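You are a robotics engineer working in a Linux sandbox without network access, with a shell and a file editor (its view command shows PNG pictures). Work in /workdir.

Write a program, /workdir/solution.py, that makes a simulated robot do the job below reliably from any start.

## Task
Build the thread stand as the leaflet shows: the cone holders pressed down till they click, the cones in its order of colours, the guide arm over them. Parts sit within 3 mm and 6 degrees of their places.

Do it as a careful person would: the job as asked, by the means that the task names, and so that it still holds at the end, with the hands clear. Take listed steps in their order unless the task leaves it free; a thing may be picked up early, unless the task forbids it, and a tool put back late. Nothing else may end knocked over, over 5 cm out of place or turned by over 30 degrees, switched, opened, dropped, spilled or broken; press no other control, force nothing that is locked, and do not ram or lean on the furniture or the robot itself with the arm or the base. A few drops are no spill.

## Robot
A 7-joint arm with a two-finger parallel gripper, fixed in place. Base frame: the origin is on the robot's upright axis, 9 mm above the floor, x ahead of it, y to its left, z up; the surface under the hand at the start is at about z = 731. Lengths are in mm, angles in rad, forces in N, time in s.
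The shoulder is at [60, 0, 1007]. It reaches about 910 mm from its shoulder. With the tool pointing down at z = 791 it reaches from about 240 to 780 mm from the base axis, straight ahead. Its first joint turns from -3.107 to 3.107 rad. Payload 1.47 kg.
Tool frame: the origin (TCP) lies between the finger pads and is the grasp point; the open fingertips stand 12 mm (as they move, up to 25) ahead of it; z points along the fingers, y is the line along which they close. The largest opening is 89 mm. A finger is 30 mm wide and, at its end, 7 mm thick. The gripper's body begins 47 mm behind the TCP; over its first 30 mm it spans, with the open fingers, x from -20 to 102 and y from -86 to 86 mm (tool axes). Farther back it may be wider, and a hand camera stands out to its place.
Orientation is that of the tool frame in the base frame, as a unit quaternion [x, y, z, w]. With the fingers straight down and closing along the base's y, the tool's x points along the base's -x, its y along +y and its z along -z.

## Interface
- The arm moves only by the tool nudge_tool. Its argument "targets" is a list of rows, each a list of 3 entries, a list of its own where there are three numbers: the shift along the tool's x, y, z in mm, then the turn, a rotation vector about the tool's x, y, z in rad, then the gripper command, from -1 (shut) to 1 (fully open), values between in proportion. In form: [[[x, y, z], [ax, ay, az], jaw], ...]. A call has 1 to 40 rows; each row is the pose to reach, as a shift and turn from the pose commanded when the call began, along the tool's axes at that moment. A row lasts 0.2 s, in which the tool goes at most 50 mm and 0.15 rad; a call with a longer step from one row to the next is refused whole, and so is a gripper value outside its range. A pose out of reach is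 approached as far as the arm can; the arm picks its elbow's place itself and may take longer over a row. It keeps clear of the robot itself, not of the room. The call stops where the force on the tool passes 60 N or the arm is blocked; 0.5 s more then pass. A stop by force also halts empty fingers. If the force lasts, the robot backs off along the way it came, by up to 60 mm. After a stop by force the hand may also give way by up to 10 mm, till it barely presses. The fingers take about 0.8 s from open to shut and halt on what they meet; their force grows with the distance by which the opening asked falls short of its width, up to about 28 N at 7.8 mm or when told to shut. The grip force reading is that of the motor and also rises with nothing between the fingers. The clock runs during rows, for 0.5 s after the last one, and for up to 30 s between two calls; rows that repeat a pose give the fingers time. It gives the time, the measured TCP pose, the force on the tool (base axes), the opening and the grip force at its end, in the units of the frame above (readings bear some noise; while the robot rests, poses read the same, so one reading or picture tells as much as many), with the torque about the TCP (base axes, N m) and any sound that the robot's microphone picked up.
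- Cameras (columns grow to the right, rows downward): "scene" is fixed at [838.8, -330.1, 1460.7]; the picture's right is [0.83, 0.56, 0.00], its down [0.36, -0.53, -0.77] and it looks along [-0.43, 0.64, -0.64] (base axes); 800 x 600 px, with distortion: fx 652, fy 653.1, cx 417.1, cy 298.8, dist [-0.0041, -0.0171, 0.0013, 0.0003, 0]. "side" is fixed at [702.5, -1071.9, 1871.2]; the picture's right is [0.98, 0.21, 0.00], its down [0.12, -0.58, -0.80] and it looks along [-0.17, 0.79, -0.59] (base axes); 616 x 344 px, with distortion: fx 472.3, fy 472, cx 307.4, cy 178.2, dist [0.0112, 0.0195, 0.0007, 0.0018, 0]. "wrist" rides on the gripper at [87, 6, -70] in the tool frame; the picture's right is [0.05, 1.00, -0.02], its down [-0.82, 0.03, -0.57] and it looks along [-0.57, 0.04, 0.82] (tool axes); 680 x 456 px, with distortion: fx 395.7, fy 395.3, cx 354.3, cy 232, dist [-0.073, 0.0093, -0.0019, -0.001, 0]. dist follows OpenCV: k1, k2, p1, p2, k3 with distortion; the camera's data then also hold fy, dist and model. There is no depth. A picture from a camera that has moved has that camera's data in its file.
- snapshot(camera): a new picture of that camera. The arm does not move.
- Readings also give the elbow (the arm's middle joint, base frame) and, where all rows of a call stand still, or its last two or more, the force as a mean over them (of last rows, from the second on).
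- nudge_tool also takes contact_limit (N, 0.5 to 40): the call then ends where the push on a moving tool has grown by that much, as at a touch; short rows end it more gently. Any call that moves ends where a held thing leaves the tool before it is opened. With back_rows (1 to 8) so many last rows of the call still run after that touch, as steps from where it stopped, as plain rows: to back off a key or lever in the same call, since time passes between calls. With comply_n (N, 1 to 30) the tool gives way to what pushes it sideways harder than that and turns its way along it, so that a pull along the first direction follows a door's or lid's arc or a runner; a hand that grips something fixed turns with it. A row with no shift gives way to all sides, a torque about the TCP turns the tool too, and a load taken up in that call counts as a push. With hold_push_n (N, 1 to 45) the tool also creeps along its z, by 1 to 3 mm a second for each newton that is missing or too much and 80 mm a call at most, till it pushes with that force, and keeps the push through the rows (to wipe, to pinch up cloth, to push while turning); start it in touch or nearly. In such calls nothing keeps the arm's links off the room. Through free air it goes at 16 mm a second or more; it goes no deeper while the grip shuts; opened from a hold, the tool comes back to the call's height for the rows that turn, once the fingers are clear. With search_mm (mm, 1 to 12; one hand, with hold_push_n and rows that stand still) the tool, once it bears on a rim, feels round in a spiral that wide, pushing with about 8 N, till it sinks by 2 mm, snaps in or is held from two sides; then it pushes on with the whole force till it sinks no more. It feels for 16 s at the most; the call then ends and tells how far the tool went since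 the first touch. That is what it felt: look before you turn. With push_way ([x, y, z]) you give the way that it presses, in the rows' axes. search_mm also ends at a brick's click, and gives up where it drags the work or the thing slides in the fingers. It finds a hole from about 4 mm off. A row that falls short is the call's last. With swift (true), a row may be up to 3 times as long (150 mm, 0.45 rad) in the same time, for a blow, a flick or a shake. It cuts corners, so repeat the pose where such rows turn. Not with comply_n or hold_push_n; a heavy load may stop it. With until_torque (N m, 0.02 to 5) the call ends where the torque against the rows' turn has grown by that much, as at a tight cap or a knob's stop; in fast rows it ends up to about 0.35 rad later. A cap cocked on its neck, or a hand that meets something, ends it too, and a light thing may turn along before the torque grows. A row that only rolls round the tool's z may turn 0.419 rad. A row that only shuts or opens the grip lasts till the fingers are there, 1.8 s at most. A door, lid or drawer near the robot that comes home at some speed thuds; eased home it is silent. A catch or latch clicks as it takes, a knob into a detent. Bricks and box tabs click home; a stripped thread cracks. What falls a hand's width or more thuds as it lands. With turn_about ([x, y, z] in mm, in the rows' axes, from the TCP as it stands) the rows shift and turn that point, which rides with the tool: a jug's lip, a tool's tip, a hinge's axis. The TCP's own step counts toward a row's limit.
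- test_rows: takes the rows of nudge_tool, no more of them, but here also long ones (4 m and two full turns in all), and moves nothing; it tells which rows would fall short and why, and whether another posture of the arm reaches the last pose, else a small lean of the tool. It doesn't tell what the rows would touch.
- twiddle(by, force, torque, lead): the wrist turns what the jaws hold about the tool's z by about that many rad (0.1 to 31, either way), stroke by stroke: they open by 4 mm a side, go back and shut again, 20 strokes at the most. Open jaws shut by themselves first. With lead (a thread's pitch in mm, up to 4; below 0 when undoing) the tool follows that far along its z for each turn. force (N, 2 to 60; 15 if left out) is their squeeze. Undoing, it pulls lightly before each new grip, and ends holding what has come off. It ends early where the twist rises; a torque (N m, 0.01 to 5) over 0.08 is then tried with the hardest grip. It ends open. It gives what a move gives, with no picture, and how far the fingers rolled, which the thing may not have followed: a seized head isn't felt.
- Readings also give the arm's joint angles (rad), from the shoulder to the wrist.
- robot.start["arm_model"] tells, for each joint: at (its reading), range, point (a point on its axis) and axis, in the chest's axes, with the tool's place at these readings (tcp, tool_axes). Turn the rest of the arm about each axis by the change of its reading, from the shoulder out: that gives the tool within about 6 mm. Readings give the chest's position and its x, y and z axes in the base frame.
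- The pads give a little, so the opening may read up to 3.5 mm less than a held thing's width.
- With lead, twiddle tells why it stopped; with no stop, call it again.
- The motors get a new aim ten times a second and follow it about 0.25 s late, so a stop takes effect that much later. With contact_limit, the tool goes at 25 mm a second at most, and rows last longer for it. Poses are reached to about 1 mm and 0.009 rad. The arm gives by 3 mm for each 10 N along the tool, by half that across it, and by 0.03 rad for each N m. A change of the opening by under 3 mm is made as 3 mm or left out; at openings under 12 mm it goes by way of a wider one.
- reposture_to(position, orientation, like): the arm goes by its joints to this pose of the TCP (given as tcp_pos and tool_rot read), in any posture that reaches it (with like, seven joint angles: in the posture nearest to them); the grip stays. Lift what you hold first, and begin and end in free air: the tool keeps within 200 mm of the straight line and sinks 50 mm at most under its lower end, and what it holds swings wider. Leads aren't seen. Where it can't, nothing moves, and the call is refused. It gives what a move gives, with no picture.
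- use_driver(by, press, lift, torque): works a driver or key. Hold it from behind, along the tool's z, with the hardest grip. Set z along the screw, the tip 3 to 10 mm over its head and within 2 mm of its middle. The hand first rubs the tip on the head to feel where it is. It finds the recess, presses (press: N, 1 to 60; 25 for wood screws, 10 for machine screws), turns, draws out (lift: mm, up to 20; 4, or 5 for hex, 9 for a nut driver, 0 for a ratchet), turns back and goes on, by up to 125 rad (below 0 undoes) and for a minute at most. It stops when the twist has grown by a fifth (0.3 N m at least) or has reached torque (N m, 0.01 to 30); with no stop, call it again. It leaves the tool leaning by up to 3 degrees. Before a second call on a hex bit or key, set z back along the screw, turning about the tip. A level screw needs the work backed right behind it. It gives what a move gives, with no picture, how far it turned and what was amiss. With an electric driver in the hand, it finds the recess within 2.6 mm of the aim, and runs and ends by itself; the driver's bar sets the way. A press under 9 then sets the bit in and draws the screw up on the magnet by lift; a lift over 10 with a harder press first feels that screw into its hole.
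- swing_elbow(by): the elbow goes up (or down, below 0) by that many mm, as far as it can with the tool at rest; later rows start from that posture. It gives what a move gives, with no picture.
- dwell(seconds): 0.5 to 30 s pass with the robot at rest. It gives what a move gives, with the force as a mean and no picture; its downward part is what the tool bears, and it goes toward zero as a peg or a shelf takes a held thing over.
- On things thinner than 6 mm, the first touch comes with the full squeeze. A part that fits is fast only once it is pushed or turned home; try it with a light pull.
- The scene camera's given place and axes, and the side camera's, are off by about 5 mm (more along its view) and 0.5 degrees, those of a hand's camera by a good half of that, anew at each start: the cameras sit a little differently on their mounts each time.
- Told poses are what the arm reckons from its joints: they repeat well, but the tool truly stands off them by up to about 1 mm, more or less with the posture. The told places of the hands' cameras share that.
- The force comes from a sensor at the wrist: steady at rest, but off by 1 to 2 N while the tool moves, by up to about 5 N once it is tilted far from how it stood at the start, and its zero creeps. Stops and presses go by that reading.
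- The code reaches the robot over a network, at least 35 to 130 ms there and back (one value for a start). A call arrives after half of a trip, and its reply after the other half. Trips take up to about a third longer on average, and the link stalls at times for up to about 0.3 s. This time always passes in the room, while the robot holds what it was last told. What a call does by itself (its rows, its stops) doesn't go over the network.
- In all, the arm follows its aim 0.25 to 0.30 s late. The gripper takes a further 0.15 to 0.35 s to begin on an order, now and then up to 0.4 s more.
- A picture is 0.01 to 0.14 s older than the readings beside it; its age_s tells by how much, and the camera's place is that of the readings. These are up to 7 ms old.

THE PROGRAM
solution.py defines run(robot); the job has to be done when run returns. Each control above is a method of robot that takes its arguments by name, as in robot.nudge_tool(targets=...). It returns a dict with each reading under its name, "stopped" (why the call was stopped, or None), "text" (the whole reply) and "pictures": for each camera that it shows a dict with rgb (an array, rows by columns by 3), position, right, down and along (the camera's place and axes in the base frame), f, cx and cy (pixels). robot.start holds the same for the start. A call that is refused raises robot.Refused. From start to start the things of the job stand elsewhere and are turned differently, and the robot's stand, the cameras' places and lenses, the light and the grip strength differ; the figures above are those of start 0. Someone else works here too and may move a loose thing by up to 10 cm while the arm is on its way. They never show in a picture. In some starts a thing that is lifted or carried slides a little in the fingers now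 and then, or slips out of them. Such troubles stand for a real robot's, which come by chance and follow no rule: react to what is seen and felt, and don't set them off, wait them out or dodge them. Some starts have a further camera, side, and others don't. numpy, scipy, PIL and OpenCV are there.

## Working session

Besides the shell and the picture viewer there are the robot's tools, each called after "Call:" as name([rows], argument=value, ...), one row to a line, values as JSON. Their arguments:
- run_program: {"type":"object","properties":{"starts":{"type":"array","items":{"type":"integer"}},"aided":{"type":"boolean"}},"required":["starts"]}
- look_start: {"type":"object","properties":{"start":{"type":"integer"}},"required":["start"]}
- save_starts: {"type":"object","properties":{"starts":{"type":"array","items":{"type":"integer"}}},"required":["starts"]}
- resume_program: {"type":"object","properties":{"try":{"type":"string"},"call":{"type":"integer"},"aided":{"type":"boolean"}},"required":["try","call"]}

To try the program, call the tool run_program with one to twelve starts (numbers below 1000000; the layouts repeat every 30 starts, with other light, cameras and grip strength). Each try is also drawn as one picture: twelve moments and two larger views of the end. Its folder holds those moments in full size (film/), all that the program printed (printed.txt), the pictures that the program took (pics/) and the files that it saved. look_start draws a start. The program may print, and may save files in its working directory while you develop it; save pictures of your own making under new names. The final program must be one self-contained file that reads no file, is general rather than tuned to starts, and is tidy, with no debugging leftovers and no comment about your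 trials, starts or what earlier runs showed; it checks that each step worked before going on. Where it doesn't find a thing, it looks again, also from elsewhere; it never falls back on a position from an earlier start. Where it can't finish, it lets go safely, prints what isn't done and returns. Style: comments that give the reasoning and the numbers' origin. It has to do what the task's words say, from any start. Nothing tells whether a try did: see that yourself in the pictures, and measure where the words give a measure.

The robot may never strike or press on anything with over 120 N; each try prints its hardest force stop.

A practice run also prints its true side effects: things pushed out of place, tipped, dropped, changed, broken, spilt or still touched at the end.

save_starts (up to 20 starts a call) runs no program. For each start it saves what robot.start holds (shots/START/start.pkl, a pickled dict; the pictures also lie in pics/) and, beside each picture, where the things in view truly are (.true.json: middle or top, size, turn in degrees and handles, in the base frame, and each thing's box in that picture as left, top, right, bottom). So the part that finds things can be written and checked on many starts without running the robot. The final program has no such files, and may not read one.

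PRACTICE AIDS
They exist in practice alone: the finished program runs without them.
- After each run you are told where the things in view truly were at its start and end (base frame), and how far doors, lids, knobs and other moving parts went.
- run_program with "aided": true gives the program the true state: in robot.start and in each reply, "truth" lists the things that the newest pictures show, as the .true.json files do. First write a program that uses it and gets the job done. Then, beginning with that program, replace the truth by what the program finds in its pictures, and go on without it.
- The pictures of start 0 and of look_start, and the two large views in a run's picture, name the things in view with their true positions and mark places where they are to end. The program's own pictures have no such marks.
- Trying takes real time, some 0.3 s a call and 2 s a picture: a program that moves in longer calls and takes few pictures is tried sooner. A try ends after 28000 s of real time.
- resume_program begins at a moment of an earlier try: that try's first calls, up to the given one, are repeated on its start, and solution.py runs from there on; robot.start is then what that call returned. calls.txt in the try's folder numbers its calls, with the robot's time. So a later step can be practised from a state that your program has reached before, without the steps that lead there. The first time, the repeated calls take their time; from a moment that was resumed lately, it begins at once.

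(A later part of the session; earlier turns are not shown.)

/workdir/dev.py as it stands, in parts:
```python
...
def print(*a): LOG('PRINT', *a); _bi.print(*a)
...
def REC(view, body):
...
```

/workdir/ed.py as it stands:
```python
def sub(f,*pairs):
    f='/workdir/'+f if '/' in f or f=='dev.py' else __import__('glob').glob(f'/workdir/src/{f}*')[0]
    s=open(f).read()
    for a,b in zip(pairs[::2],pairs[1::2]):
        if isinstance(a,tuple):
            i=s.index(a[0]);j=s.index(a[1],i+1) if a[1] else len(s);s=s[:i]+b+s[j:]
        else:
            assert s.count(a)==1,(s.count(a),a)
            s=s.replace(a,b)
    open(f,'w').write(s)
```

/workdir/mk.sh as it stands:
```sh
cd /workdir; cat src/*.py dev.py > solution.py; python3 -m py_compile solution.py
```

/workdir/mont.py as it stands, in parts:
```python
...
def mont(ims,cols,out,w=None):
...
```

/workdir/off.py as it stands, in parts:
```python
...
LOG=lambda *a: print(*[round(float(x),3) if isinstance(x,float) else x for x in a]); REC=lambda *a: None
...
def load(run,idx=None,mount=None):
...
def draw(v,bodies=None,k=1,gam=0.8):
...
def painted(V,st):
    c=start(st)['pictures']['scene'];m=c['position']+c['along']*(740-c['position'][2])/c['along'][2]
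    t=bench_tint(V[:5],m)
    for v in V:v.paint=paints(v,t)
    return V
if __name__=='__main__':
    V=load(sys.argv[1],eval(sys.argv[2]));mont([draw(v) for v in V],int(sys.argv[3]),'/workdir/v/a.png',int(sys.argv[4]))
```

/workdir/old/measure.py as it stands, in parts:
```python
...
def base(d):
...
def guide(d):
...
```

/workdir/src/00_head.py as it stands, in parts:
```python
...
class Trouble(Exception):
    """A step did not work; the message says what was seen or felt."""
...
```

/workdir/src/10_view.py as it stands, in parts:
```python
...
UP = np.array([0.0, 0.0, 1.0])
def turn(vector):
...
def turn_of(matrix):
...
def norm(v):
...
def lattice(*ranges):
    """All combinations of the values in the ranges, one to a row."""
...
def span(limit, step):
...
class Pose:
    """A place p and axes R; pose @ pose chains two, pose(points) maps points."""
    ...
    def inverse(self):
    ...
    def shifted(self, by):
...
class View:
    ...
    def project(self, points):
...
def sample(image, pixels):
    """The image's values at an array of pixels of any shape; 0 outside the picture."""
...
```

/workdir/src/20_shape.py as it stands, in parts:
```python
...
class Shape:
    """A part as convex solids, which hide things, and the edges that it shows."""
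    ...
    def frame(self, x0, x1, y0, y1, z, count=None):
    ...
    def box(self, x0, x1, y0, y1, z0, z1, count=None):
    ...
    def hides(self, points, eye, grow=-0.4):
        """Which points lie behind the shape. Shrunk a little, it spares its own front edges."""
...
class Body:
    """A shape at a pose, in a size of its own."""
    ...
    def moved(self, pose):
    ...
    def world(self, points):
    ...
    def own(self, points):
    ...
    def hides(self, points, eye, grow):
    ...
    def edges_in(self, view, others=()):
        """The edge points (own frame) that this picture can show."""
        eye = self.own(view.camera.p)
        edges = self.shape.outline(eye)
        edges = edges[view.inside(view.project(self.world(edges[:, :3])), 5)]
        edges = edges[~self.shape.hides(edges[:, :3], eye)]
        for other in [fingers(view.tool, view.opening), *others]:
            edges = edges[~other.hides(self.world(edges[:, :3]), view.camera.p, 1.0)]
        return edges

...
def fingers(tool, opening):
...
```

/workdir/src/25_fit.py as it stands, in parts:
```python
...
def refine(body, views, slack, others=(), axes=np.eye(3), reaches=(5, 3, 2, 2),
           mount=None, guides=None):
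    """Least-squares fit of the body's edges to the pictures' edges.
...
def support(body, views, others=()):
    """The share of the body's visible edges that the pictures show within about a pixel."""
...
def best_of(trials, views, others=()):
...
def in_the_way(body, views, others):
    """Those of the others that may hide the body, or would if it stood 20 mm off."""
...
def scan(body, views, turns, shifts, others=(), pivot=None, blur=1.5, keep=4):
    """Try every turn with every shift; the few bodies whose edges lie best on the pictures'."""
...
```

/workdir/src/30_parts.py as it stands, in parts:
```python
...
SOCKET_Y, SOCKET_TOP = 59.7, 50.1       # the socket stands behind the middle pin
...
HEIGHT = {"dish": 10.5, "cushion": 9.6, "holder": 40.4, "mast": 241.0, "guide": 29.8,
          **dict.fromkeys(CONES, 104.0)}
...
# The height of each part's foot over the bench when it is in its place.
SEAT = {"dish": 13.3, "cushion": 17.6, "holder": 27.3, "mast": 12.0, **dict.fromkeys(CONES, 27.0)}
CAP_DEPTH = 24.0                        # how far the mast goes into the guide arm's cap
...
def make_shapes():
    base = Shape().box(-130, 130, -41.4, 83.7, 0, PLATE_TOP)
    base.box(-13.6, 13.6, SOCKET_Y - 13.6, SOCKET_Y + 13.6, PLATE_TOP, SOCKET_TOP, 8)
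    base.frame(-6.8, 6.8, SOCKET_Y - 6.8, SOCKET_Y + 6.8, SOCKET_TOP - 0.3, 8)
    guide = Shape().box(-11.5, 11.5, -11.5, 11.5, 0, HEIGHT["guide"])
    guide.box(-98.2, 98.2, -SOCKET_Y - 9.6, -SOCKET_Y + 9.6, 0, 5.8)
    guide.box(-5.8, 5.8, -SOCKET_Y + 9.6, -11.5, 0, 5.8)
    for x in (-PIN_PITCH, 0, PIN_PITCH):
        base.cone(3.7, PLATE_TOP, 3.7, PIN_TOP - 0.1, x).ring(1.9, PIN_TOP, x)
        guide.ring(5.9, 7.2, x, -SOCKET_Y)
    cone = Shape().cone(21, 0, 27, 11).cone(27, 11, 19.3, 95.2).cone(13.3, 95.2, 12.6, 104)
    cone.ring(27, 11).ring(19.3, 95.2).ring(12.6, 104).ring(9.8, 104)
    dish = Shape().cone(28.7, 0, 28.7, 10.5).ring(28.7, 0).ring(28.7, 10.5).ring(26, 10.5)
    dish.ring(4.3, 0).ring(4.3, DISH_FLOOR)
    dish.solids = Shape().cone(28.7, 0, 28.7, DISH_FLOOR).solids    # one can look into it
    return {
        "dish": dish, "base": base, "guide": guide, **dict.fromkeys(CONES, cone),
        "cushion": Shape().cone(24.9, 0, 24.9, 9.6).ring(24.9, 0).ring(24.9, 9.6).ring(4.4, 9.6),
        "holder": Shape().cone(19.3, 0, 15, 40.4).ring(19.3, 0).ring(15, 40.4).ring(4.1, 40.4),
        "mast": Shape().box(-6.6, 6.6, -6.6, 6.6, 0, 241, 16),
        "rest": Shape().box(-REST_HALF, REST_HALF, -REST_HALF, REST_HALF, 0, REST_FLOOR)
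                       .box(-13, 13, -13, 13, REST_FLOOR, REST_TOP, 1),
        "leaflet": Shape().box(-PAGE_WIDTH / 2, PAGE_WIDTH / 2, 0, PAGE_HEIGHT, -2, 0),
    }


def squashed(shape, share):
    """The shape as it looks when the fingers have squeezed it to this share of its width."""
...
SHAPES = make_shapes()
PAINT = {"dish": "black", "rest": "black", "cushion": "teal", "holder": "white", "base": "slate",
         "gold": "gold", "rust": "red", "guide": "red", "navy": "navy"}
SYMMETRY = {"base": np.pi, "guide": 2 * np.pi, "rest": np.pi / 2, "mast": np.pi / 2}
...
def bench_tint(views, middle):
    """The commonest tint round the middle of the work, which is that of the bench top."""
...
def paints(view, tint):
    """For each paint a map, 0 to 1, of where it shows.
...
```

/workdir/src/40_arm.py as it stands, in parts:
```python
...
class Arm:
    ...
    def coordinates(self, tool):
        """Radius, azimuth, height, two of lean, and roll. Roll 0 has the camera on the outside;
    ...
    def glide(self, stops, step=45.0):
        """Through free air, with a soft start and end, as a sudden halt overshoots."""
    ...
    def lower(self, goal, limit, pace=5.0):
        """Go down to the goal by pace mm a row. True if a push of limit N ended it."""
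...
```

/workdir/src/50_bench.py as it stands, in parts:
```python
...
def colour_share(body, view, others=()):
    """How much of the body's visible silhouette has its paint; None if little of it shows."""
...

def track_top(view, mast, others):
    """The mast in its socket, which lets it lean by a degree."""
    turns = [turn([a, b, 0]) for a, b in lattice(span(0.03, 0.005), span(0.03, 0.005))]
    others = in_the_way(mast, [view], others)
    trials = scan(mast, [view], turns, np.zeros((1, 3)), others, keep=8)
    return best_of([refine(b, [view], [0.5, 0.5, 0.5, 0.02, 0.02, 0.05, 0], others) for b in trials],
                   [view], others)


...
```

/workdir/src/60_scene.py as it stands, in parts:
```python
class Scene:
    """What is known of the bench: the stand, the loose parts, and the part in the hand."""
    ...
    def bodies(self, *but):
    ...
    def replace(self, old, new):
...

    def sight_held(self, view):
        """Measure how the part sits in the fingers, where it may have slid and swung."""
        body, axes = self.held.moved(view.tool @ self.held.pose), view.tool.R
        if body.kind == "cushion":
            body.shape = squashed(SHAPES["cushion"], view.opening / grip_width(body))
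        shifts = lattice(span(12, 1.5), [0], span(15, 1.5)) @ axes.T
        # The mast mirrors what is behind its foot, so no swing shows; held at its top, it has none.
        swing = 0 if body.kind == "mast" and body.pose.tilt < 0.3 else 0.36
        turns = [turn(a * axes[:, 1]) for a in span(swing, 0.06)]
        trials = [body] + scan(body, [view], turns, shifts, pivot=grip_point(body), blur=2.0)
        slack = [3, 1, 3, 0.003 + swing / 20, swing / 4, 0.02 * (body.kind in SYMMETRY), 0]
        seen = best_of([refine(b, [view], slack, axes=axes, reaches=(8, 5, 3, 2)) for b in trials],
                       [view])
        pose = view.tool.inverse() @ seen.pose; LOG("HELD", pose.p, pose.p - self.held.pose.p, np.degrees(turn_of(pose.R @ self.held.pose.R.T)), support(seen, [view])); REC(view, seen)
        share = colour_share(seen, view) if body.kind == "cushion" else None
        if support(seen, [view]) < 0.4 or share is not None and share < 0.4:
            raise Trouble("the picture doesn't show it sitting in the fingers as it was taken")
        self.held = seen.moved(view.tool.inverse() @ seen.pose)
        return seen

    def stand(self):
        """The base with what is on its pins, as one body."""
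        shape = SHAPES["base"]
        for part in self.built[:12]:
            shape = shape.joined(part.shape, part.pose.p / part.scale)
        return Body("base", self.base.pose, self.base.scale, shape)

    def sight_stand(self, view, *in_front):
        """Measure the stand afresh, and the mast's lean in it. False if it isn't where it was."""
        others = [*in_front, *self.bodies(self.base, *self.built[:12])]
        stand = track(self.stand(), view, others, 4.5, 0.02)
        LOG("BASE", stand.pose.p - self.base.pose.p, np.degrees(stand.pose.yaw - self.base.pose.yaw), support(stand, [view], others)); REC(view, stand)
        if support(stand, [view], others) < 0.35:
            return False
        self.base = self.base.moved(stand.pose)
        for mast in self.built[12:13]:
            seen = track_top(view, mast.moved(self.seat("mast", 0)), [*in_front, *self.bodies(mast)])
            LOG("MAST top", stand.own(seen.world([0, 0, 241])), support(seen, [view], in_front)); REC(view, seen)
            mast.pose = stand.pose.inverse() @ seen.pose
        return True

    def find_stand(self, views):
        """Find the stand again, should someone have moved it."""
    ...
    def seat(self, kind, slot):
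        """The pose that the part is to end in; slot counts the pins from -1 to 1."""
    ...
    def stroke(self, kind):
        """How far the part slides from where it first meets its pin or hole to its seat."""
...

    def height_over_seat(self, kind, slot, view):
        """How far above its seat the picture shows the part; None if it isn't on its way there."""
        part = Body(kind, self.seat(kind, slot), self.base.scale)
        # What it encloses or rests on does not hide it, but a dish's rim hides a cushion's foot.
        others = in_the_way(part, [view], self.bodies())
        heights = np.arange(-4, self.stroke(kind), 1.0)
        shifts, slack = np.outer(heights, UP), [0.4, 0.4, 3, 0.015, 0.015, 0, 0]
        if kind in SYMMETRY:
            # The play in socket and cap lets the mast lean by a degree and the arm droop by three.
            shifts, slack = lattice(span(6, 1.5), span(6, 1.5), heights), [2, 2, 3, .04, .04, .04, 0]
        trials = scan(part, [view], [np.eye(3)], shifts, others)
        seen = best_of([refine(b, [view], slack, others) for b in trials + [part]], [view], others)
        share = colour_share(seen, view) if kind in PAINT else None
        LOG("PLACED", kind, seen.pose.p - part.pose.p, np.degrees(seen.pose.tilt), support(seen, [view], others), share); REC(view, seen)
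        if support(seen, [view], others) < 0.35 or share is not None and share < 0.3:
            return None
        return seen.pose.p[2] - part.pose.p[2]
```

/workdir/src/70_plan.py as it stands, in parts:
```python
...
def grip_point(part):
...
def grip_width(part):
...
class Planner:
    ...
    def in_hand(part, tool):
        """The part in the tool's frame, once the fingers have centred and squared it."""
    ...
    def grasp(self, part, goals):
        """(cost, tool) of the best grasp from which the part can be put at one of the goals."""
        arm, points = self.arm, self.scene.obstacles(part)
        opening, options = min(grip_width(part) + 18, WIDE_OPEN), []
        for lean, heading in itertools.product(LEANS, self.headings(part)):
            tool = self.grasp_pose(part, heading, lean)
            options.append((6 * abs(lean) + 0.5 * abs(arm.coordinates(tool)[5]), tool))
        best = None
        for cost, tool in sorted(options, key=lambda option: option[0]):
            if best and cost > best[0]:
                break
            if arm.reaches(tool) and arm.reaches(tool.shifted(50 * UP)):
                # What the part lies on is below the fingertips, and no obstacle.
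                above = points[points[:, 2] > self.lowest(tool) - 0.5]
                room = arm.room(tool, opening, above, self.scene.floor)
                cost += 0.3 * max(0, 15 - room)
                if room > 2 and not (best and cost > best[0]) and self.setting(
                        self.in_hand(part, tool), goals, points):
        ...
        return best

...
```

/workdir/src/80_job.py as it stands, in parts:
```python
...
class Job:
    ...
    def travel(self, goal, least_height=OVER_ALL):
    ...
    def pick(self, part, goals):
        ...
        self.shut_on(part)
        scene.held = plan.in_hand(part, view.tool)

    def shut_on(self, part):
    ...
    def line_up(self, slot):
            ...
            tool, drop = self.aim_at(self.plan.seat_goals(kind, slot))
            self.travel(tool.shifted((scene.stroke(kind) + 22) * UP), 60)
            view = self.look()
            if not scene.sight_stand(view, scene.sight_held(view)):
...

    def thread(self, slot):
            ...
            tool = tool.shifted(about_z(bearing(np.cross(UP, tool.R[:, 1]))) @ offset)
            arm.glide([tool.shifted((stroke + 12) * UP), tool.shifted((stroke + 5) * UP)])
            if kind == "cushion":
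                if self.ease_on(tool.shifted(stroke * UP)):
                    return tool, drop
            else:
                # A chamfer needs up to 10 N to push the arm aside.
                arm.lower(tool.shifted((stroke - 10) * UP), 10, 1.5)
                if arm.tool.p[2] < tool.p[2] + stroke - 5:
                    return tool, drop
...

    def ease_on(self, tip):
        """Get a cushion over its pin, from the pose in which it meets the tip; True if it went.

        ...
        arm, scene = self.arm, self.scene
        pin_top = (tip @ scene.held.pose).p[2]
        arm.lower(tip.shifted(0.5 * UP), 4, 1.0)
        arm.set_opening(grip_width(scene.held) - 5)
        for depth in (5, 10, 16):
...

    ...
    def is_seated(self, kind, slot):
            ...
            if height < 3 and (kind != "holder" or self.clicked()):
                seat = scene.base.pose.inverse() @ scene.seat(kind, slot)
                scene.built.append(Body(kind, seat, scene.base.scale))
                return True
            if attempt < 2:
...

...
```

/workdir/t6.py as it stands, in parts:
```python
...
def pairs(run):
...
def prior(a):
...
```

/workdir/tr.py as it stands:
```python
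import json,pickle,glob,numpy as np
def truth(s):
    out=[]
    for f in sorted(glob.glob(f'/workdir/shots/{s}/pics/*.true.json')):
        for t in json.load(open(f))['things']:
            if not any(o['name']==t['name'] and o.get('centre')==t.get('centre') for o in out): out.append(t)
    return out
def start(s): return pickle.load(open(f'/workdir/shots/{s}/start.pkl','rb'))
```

```bash
cd /workdir && python3 - <<'E'
from ed import sub
sub('20','''        for other in [fingers(view.tool, view.opening), *others]:
            edges = edges[~other.hides(self.world(edges[:, :3]), view.camera.p, 1.0)]
''','''        # Counted as a little more shut, the pads don't pass for the edges of what they hold.
        for other in [fingers(view.tool, max(view.opening - 3, 0)), *others]:
            edges = edges[~other.hides(self.world(edges[:, :3]), view.camera.p, 1.0)]
''')
sub('30','"mast": 12.0,','"mast": 13.3,',
'''    guide = Shape().box(-11.5, 11.5, -11.5, 11.5, 0, HEIGHT["guide"])
''','''    guide = Shape().box(-11.5, 11.5, -11.5, 11.5, 0, HEIGHT["guide"])
    guide.frame(-11.5, 11.5, -11.5, 11.5, 0)
''')
sub('60',('    def sight_held(','    def stand(self)'),'''    def sight_held(self, view):
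        """Measure how the part sits in the fingers, where it may have slid and swung."""
        body, across = self.held.moved(view.tool @ self.held.pose), view.tool.R[:, 1]
        axes, swings = np.column_stack([np.cross(across, UP), across, UP]), span(0.36, 0.06)
        if body.kind == "cushion":
            body.shape = squashed(SHAPES["cushion"], view.opening / grip_width(body))
        if body.kind == "mast":
            # Its foot shows against the dark hole of the socket.
            body.shape = copy.copy(SHAPES["mast"]).frame(-6.6, 6.6, -6.6, 6.6, 0, 24)
            swings = span(0.06, 0.01)
        turns, trials = [turn(a * across) for a in swings], []
        for sideways, loose in (([0], 0.3), (span(12, 1.5), 3)):
            shifts = lattice(sideways, [0], span(15, 1.5)) @ axes.T
            slack = [loose, 1, 3, swings[-1] / 18, swings[-1] / 4, 0.02 * (body.kind in SYMMETRY), 0]
            trials += [refine(b, [view], slack, axes=axes, reaches=(8, 5, 3, 2)) for b in
                       [body] + scan(body, [view], turns, shifts, (), grip_point(body), 2.0, 3)]
        # A shift along the line of sight hardly shows; of like fits, a slide downwards is right.
        seen = max(trials, key=lambda b: support(b, [view])
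                   - 0.04 * min(abs((grip_point(b) - grip_point(body)) @ axes[:, 0]), 3))
        pose = view.tool.inverse() @ seen.pose; LOG("HELD", pose.p, (grip_point(seen) - grip_point(body)) @ axes * -1, np.degrees(turn_of(pose.R @ self.held.pose.R.T)), support(seen, [view])); REC(view, seen)
        share = colour_share(seen, view) if body.kind == "cushion" else None
        if support(seen, [view]) < 0.4 or share is not None and share < 0.4:
            raise Trouble("the picture doesn't show it sitting in the fingers as it was taken")
        self.held = seen.moved(view.tool.inverse() @ seen.pose)
        return seen

''',
('''        self.base = self.base.moved(stand.pose)
        for mast''','''        return True

    def find_stand'''),'''        self.base = self.base.moved(stand.pose)
        for mast in self.built[12:13]:
            seen = refine(mast.moved(stand.pose @ mast.pose), [view], [0, 0, 0, 0.004, 0.004, 0, 0],
                          [*in_front, *self.bodies(mast)], reaches=(8, 5, 3, 2))
            LOG("MAST top", stand.own(seen.world([0, 0, 241])), support(seen, [view], in_front)); REC(view, seen)
            mast.pose = stand.pose.inverse() @ seen.pose
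''',
('    def height_over_seat(',None),'''    def height_over_seat(self, kind, slot, view):
        """How far above its seat the picture shows the part; None if it isn't on its way there."""
        part = Body(kind, self.seat(kind, slot), self.base.scale)
        # What it encloses or rests on does not hide it, but a dish's rim hides a cushion's foot.
        others = in_the_way(part, [view], self.bodies())
        heights = np.arange(-4, self.stroke(kind), 1.0)
        shifts, slack = np.outer(heights, UP), [0.4, 0.4, 3, 0.015, 0.015, 0, 0]
        if kind in SYMMETRY:
            # The play in socket and cap lets the mast lean by a degree and the arm droop by three.
            shifts, slack = lattice(span(6, 1.5), span(6, 1.5), heights), [2, 2, 3, .04, .04, .04, 0]
        trials = scan(part, [view], [np.eye(3)], shifts, others)
        seen = best_of([refine(b, [view], slack, others) for b in trials + [part]], [view], others)
        share = colour_share(seen, view) if kind in PAINT else None
        LOG("PLACED", kind, seen.pose.p - part.pose.p, np.degrees(seen.pose.tilt), support(seen, [view], others), share); REC(view, seen)
        # With their greater freedom, mast and arm find more edges by chance.
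        least = 0.58 if kind in SYMMETRY else 0.35
        if support(seen, [view], others) < least or share is not None and share < 0.3:
            return None
        return seen.pose.p[2] - part.pose.p[2]

    def add_built(self, kind, slot, view):
        part = Body(kind, self.seat(kind, slot), self.base.scale)
        if kind == "mast":
            part = track_top(view, part, self.bodies())
            LOG("MAST first", self.base.own(part.world([0, 0, 241])), support(part, [view])); REC(view, part)
        self.built.append(part.moved(self.base.pose.inverse() @ part.pose))


''')
sub('80','''        scene.held = plan.in_hand(part, view.tool)
''','''        scene.held = plan.in_hand(part, arm.tool)
''',
'''                seat = scene.base.pose.inverse() @ scene.seat(kind, slot)
                scene.built.append(Body(kind, seat, scene.base.scale))
''','''                scene.add_built(kind, slot, view)
''',
'''            self.travel(tool.shifted((scene.stroke(kind) + 22) * UP), 60)
''','''            over = tool.shifted((scene.stroke(kind) + 22) * UP)
            if kind == "mast":
                # Its foot's near edge is to show against the middle of the socket's hole.
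                mouth = scene.base.world([0, SOCKET_Y, SOCKET_TOP])
                sight, ahead = (over @ arm.lens).p - mouth, np.cross(UP, tool.R[:, 1])
                over = over.shifted((22 * sight @ ahead / sight[2] - 6.6) * ahead)
            self.travel(over, 60)
''',
'''            arm.glide([tool.shifted((stroke + 12) * UP), tool.shifted((stroke + 5) * UP)])
            if kind == "cushion":
                if self.ease_on(tool.shifted(stroke * UP)):
                    return tool, drop
            else:
''','''            if kind == "cushion":
                tool = tool.shifted(self.feel_depth(tool.shifted(stroke * UP)))
                if self.ease_on(tool.shifted(stroke * UP)):
                    return tool, drop
            else:
                arm.glide([tool.shifted((stroke + 12) * UP), tool.shifted((stroke + 5) * UP)])
''',
'''    def ease_on(self, tip):
''','''    def feel_depth(self, tip):
        """How far the pose is off in which a cushion should meet the tip of its pin.

        A squeezed cushion's size doesn't tell its distance from the camera, so the error lies
        along the line of sight. Its height shows when the pin touches beside the hole.
        """
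        arm = self.arm
        beside = tip.shifted(10 * np.cross(UP, tip.R[:, 1]))
        arm.glide([beside.shifted(12 * UP), beside.shifted(6 * UP)])
        touched = arm.lower(beside.shifted(-7 * UP), 1.5, 0.7)
        early = arm.tool.p[2] - tip.p[2] if touched else 0
        sight = (tip @ arm.lens).p - (tip @ self.scene.held.pose).p
        error = early * sight / sight[2]
        LOG("FEEL", early, touched, arm.force)
        arm.glide([arm.aim.shifted(4 * UP), tip.shifted(error + 4 * UP)])
        return error

    def ease_on(self, tip):
''',
'''        pin_top = (tip @ scene.held.pose).p[2]
        arm.lower(tip.shifted(0.5 * UP), 4, 1.0)
''','''        pin_top = (tip @ scene.held.pose).p[2]
        arm.lower(tip, 4, 1.0)
''')
sub('70','''            options.append((6 * abs(lean) + 0.5 * abs(arm.coordinates(tool)[5]), tool))
''','''            # The guide arm's bar can swing down between fingers that close along it.
            swings = part.kind == "guide" and abs(tool.R[:, 1] @ part.pose.R[:, 0]) > 0.5
            options.append((6 * abs(lean) + 0.5 * abs(arm.coordinates(tool)[5]) + swings, tool))
''')
E
cat > t7.py <<'E'
from t6 import *
import off
off.LOG=lambda *a: L.append(a)
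for run in [d.split('/')[-1] for d in sorted(glob.glob('/workdir/runs/018_*'))]:
    out=[]
    V=load(run);painted(V[:5],int(run.split('start')[1])%30)
    c=start(int(run.split('start')[1])%30)['pictures']['scene'];t=bench_tint(V[:5],c['position']+c['along']*(740-c['position'][2])/c['along'][2])
    for a,view in pairs(run):
        view.paint=paints(view,t)
        s=Scene(None,None);s.held=prior(a);L=[]
        try: s.sight_held(view)
        except Trouble: out.append('FAIL')
        l=L[-1];out.append(f"{s.held.kind[:2]}({l[2][0]:.1f},{l[2][2]:.1f},{l[3][1]:.1f}°,{l[4]:.2f})".replace('0.','.'))
    print(run[9:],' '.join(out))
E
OMP_NUM_THREADS=1 python3 t7.py
```

```text
12 di(.1,-.1,-.2°,.77) di(.0,.3,-.1°,.80) di(.1,.1,-.3°,.79) cu(.1,1.1,-.4°,.84) cu(.0,1.1,.1°,.84) cu(.1,1.7,-.2°,.84) cu(1.7,1.1,2.9°,.80) ho(-.3,.4,.1°,.82) ho(-.1,.3,.2°,.84) ho(-.0,.2,.1°,.85) go(-.8,1.7,.1°,.84) ru(.2,.7,-.1°,.79) na(-1.0,1.4,.3°,.65) ma(-.8,2.8,1.9°,.78) gu(.1,.3,-.2°,.87)
19 di(-.0,.3,-.1°,.74) di(-.1,-.1,-.1°,.76) di(-.1,-.0,.0°,.78) cu(.0,-1.1,.2°,.83) cu(.1,1.8,-.4°,.84) cu(.1,1.2,-.2°,.82)
21 di(-.0,-.0,-.0°,.72) di(.0,.1,-.2°,.76) di(-.1,.1,-.0°,.76) cu(.7,.2,.3°,.76) cu(.1,1.7,-.2°,.70) cu(.1,1.5,-.5°,.78) ho(-.0,.3,.0°,.81) ho(.0,.3,.3°,.67) ho(.4,.1,1.3°,.76) go(-.0,-.1,-.4°,.76) ru(-.2,.3,-.2°,.71) na(-.4,.7,-.1°,.63) ma(-1.1,3.1,1.0°,.67) gu(.2,.1,-.6°,.79)
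24 di(-.0,.2,.0°,.70) di(-.0,.3,.1°,.75) di(-.0,.2,.1°,.76) cu(.0,1.6,-.1°,.86) cu(.1,1.4,-.4°,.75) cu(.1,1.6,-.4°,.76) ho(-.0,.3,.2°,.79) ho(.1,.1,.2°,.74) ho(-.1,.4,.3°,.82) go(-.7,.9,.2°,.84) ru(-.3,.6,.2°,.85) na(-.4,.4,.3°,.73) ma(1.4,-.4,1.3°,.78) gu(.0,.3,.0°,.84)
29 di(-.3,.3,-.1°,.78) di(.2,.0,-.1°,.76) di(.0,.4,-.1°,.75) cu(-.1,2.1,.2°,.81) cu(.0,1.9,.1°,.62) cu(-.0,2.3,-.1°,.83) ho(-.3,.1,.5°,.81) ho(-.0,.0,.2°,.78) ho(-.2,.5,.4°,.76) go(.1,-.1,-.0°,.76) ru(-.9,.8,.2°,.82) na(-.9,1.2,.4°,.70) ma(1.2,-.2,.6°,.88) gu(-7.9,9.0,-19.5°,.88)
36 di(-.0,.1,.1°,.76) di(.0,.0,.0°,.79) di(.1,-.2,-.1°,.79) cu(-.4,1.4,-.2°,.83) cu(-.1,1.1,.5°,.86) cu(-.0,1.7,-.2°,.80) ho(-.3,.6,.3°,.80) ho(-.0,.3,.3°,.85) ho(-.3,.4,.3°,.79) go(-.4,.6,.2°,.77) ru(-.6,.5,.1°,.77) na(-.5,.6,.3°,.73) ma(1.2,-1.0,-.3°,.76) gu(-.4,.5,-.3°,.77)
41 di(-.0,.1,.0°,.70) di(-.1,.3,-.1°,.70) di(.4,6.0,-.2°,.72) cu(.0,1.4,.3°,.78) cu(.0,1.2,.1°,.81) cu(.7,.8,-.0°,.79) ho(-.1,.3,.4°,.76) ho(-.1,-.2,.3°,.78) ho(-.2,.4,.1°,.79) go(-.1,.8,.1°,.76) ru(2.3,1.3,2.2°,.79) na(-.3,.3,.2°,.69) ma(-1.1,1.2,.3°,.71) gu(.3,.9,-.5°,.82)
5 di(.0,-.0,-.2°,.77) di(-.0,.2,-.1°,.82) di(.0,.2,-.3°,.82) cu(.1,1.9,-.1°,.81) cu(-.0,.7,-.1°,.66) cu(-.0,1.3,.0°,.83) ho(-.0,.4,.1°,.75) ho(-.1,.5,.1°,.75) ho(-.5,-.5,-.1°,.77) go(-.2,.9,.1°,.79) ru(.1,4.4,-.1°,.79) na(-.9,1.1,.2°,.74) ma(.2,-.1,1.7°,.81)
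```

```bash
cd /workdir && cat > t8.py <<'E'
from t6 import *
import off
off.LOG=lambda *a: L.append(a)
ims=[]
for run in [d.split('/')[-1] for d in sorted(glob.glob('/workdir/runs/018_*'))]:
    for a,v in pairs(run):
        if a.bodies[0].kind!='mast':continue
        s=Scene(None,None);s.held=h=prior(a);L=[]
        b=s.sight_held(v);l=L[-1];print(run,l[1]-h.pose.p,l[2],l[3],round(l[4],2))
        c=v.project(b.pose.p); k=5
        im=cv2.resize((255*(v.rgb[...,::-1]/255.)**0.7).astype(np.uint8),None,fx=k,fy=k,interpolation=cv2.INTER_CUBIC)
        for bb,col in ((b,(255,0,255)),(h.moved(v.tool@h.pose),(0,255,0))):
            for q in v.project(bb.world(lattice([-6.6,6.6],[-6.6,6.6],[0]))): cv2.circle(im,tuple(int(x) for x in (q+.5)*k),3,col,-1)
        x,y=(c*k).astype(int); im=np.pad(im,((300,300),(300,300),(0,0)))[y+150:y+460,x+160:x+440].copy(); cv2.putText(im,run[4:]+' '+str(v.n),(5,20),0,0.6,(0,255,255),2); ims.append(im)
mont(ims,7,'/workdir/v/a.png',220)
E
OMP_NUM_THREADS=1 python3 t8.py
```

```text
018_start12 [ 6.5  -0.07  2.62] [-0.85 -0.31  2.77] [ 0.1   1.95 -0.14] 0.78
018_start21 [1.84 0.74 3.75] [-1.08 -0.65  3.09] [-0.06  0.98  0.11] 0.67
018_start24 [ 6.43  0.72 -0.42] [ 1.36 -0.64 -0.37] [-0.02  1.33  0.09] 0.78
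018_start29 [3.5  0.33 0.85] [ 1.21 -0.43 -0.22] [-0.04  0.59  0.21] 0.88
018_start36 [-0.06  0.31 -1.01] [ 1.15  0.01 -1.01] [-0.08 -0.3   0.17] 0.76
018_start41 [-0.06 -0.72  1.15] [-1.1   0.06  1.16] [ 0.16  0.26 -0.11] 0.71
018_start5 [ 6.66  0.56 -0.18] [ 0.19 -0.27 -0.08] [-0.08  1.69  0.1 ] 0.81
```

View /workdir/v/a.png

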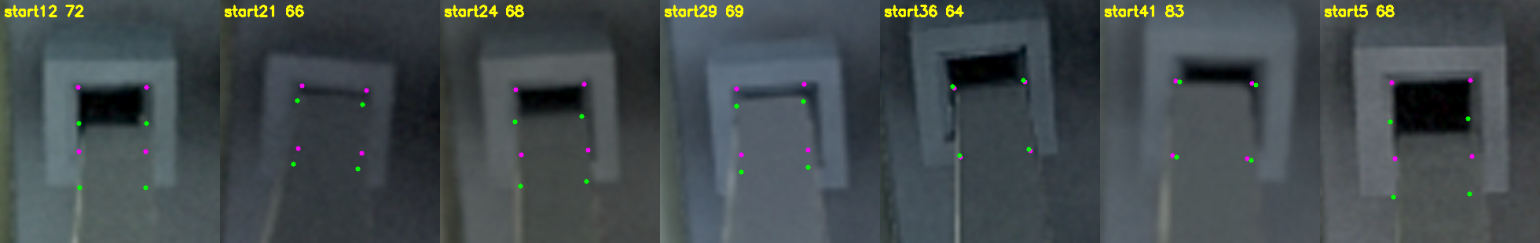

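```bash
cd /workdir && python3 - <<'E'
from ed import sub
sub('60','''        if body.kind == "mast":
            # Its foot shows against the dark hole of the socket.
            body.shape = copy.copy(SHAPES["mast"]).frame(-6.6, 6.6, -6.6, 6.6, 0, 24)
            swings = span(0.06, 0.01)
''','''        hangs = body.kind == "mast" and body.pose.tilt < 0.3
        if hangs:
            swings = [0]        # its sides show no swing; its foot does
''','swings[-1] / 18,','0.003 + swings[-1] / 20,',
'''        pose = view.tool.inverse() @ seen.pose; LOG("HELD"''','''        if hangs:
            seen = swung_to_foot(seen, view)
        pose = view.tool.inverse() @ seen.pose; LOG("HELD"''')
sub('50','''def track_top(''','''def swung_to_foot(mast, view):
    """The held mast, swung till its foot ends where the socket's dark hole begins to show."""
    across, steps = view.tool.R[:, 1], span(8, 0.25)
    points = mast.pose.p + lattice(6.6 * mast.scale + steps, span(4, 1)) @ [np.cross(UP, across),
                                                                           across]
    light = sample(view.tone, view.project(points)).reshape(len(steps), -1).mean(axis=1)
    fall = light[:-6] - light[6:]
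    LOG("FOOT", steps[3:-3][fall.argmax()], fall.max())
    if fall.max() < 0.6:
        return mast
    arm = mast.pose.p - grip_point(mast)
    R = turn(steps[3:-3][fall.argmax()] / norm(arm) * across)
    return mast.moved(Pose(grip_point(mast) + R @ arm, R @ mast.pose.R))


def track_top(''')
E
sed -i 's/l=L\[-1\];print(run,/l=L[-1];print(run,L[0],/' t8.py; OMP_NUM_THREADS=1 python3 t8.py
```

```text
018_start12 ('FOOT', np.float64(-0.75), np.float32(2.7761908)) [-0.73  0.33  1.49] [ 0.01 -0.31  1.48] [-0.01 -0.2   0.05] 0.66
018_start21 ('FOOT', np.float64(3.0), np.float32(0.56251955)) [-3.6   0.34  3.55] [-2.38 -0.38  4.47] [-0.   -0.    0.04] 0.69
018_start24 ('FOOT', np.float64(3.25), np.float32(1.9583876)) [ 3.26  0.42 -7.21] [-0.01 -0.38 -7.19] [-0.01  0.85  0.07] 0.43
018_start29 ('FOOT', np.float64(0.25), np.float32(1.5122733)) [0.72 0.39 0.54] [ 0.6 -0.4  0.3] [-0.07  0.06  0.22] 0.84
018_start36 ('FOOT', np.float64(-0.25), np.float32(2.2069938)) [-0.22  0.08 -0.17] [ 0.03  0.12 -0.17] [-0.05 -0.06  0.04] 0.7
018_start41 ('FOOT', np.float64(1.0), np.float32(3.3629985)) [-0.31 -0.16  1.2 ] [-1.31  0.08  1.21] [0.02 0.24 0.11] 0.7
018_start5 ('FOOT', np.float64(-2.25), np.float32(2.979133)) [-2.22  0.38 -0.01] [ 0.03 -0.29  0.01] [-0.02 -0.59  0.04] 0.59
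```

View /workdir/v/a.png

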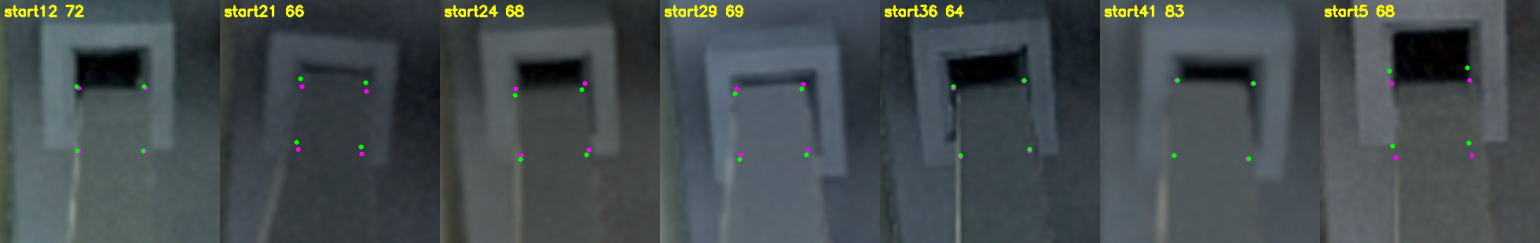

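```bash
cd /workdir && cat > t5.py <<'E'
from t6 import *
ims=[]
for run,i in (('018_start24',68),('018_start21',66),('018_start5',68)):
    a,v=load(run,[i-1,i]);h=prior(a)
    for vv,b in ((a,[h.moved(a.tool@h.pose)]),(v,[h.moved(v.tool@h.pose)])):
        c=vv.project(b[0].world([0,0,241])).astype(int)*3
        ims.append(np.pad(draw(vv,b,3),((0,300),(0,0),(0,0)))[c[1]-260:c[1]+160,c[0]-170:c[0]+170])
mont(ims,6,'/workdir/v/a.png',280)
E
python3 t5.py
```

```text
(no output)
```

View /workdir/v/a.png

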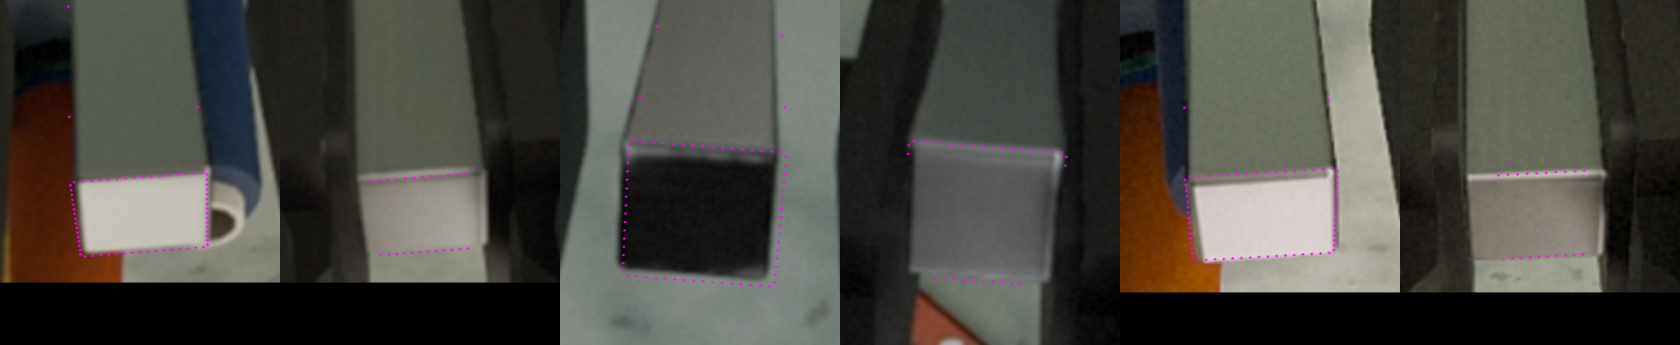

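```bash
cd /workdir && python3 - <<'E'
from ed import sub
sub('30','Shape().box(-6.6, 6.6, -6.6, 6.6, 0, 241, 16)','Shape().box(-MAST_HALF, MAST_HALF, -MAST_HALF, MAST_HALF, 0, HEIGHT["mast"], 16)',
'DISH_FLOOR = 4.3\n','DISH_FLOOR, MAST_HALF = 4.3, 6.4\n')
sub('50','6.6 * mast.scale','MAST_HALF * mast.scale')
sub('80','- 6.6) * ahead','- MAST_HALF) * ahead')
sub('60',('        # A shift along the line of sight hardly','        if hangs:\n            seen'),'''
        def merit(trial):
            """A shift along the line of sight hardly shows, but parts slide downwards."""
            sideways, _, up = (grip_point(trial) - grip_point(body)) @ axes
            return support(trial, [view]) - 0.04 * min(abs(sideways) + max(up, 0), 3 + 5 * hangs)

        seen = max(trials, key=merit)
''','if support(seen, [view]) < 0.4 or share is not None and share < 0.4:','if support(seen, [view]) < 0.4 and not hangs or share is not None and share < 0.4:')
E
OMP_NUM_THREADS=1 python3 t8.py; sh mk.sh
```

```text
018_start12 ('FOOT', np.float64(-0.75), np.float32(2.7958808)) [-0.74  0.7   1.62] [-0.   -0.65  1.62] [-0.01 -0.2   0.09] 0.66
018_start21 ('FOOT', np.float64(1.75), np.float32(0.5681758)) [-1.2   0.36  1.65] [-0.65 -0.4   1.93] [-0.   -0.    0.04] 0.68
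018_start24 ('FOOT', np.float64(-1.25), np.float32(1.8599653)) [-1.27  0.49  9.39] [-0.   -0.52  9.4 ] [ 0.01 -0.33  0.06] 0.53
018_start29 ('FOOT', np.float64(2.0), np.float32(1.5005584)) [0.07 0.76 2.25] [-1.26 -0.89  2.15] [-0.01  0.5   0.14] 0.74
018_start36 ('FOOT', np.float64(0.0), np.float32(2.1884167)) [-0.01  0.33 -0.55] [-0.   -0.22 -0.55] [-0.03 -0.    0.14] 0.68
018_start41 ('FOOT', np.float64(0.25), np.float32(3.3512125)) [ 0.25 -0.32  0.45] [0.01 0.18 0.45] [0.03 0.06 0.13] 0.7
018_start5 ('FOOT', np.float64(-1.75), np.float32(2.9992847)) [-1.77  0.59 -0.35] [-0.02 -0.61 -0.35] [ 0.   -0.46  0.23] 0.66
```

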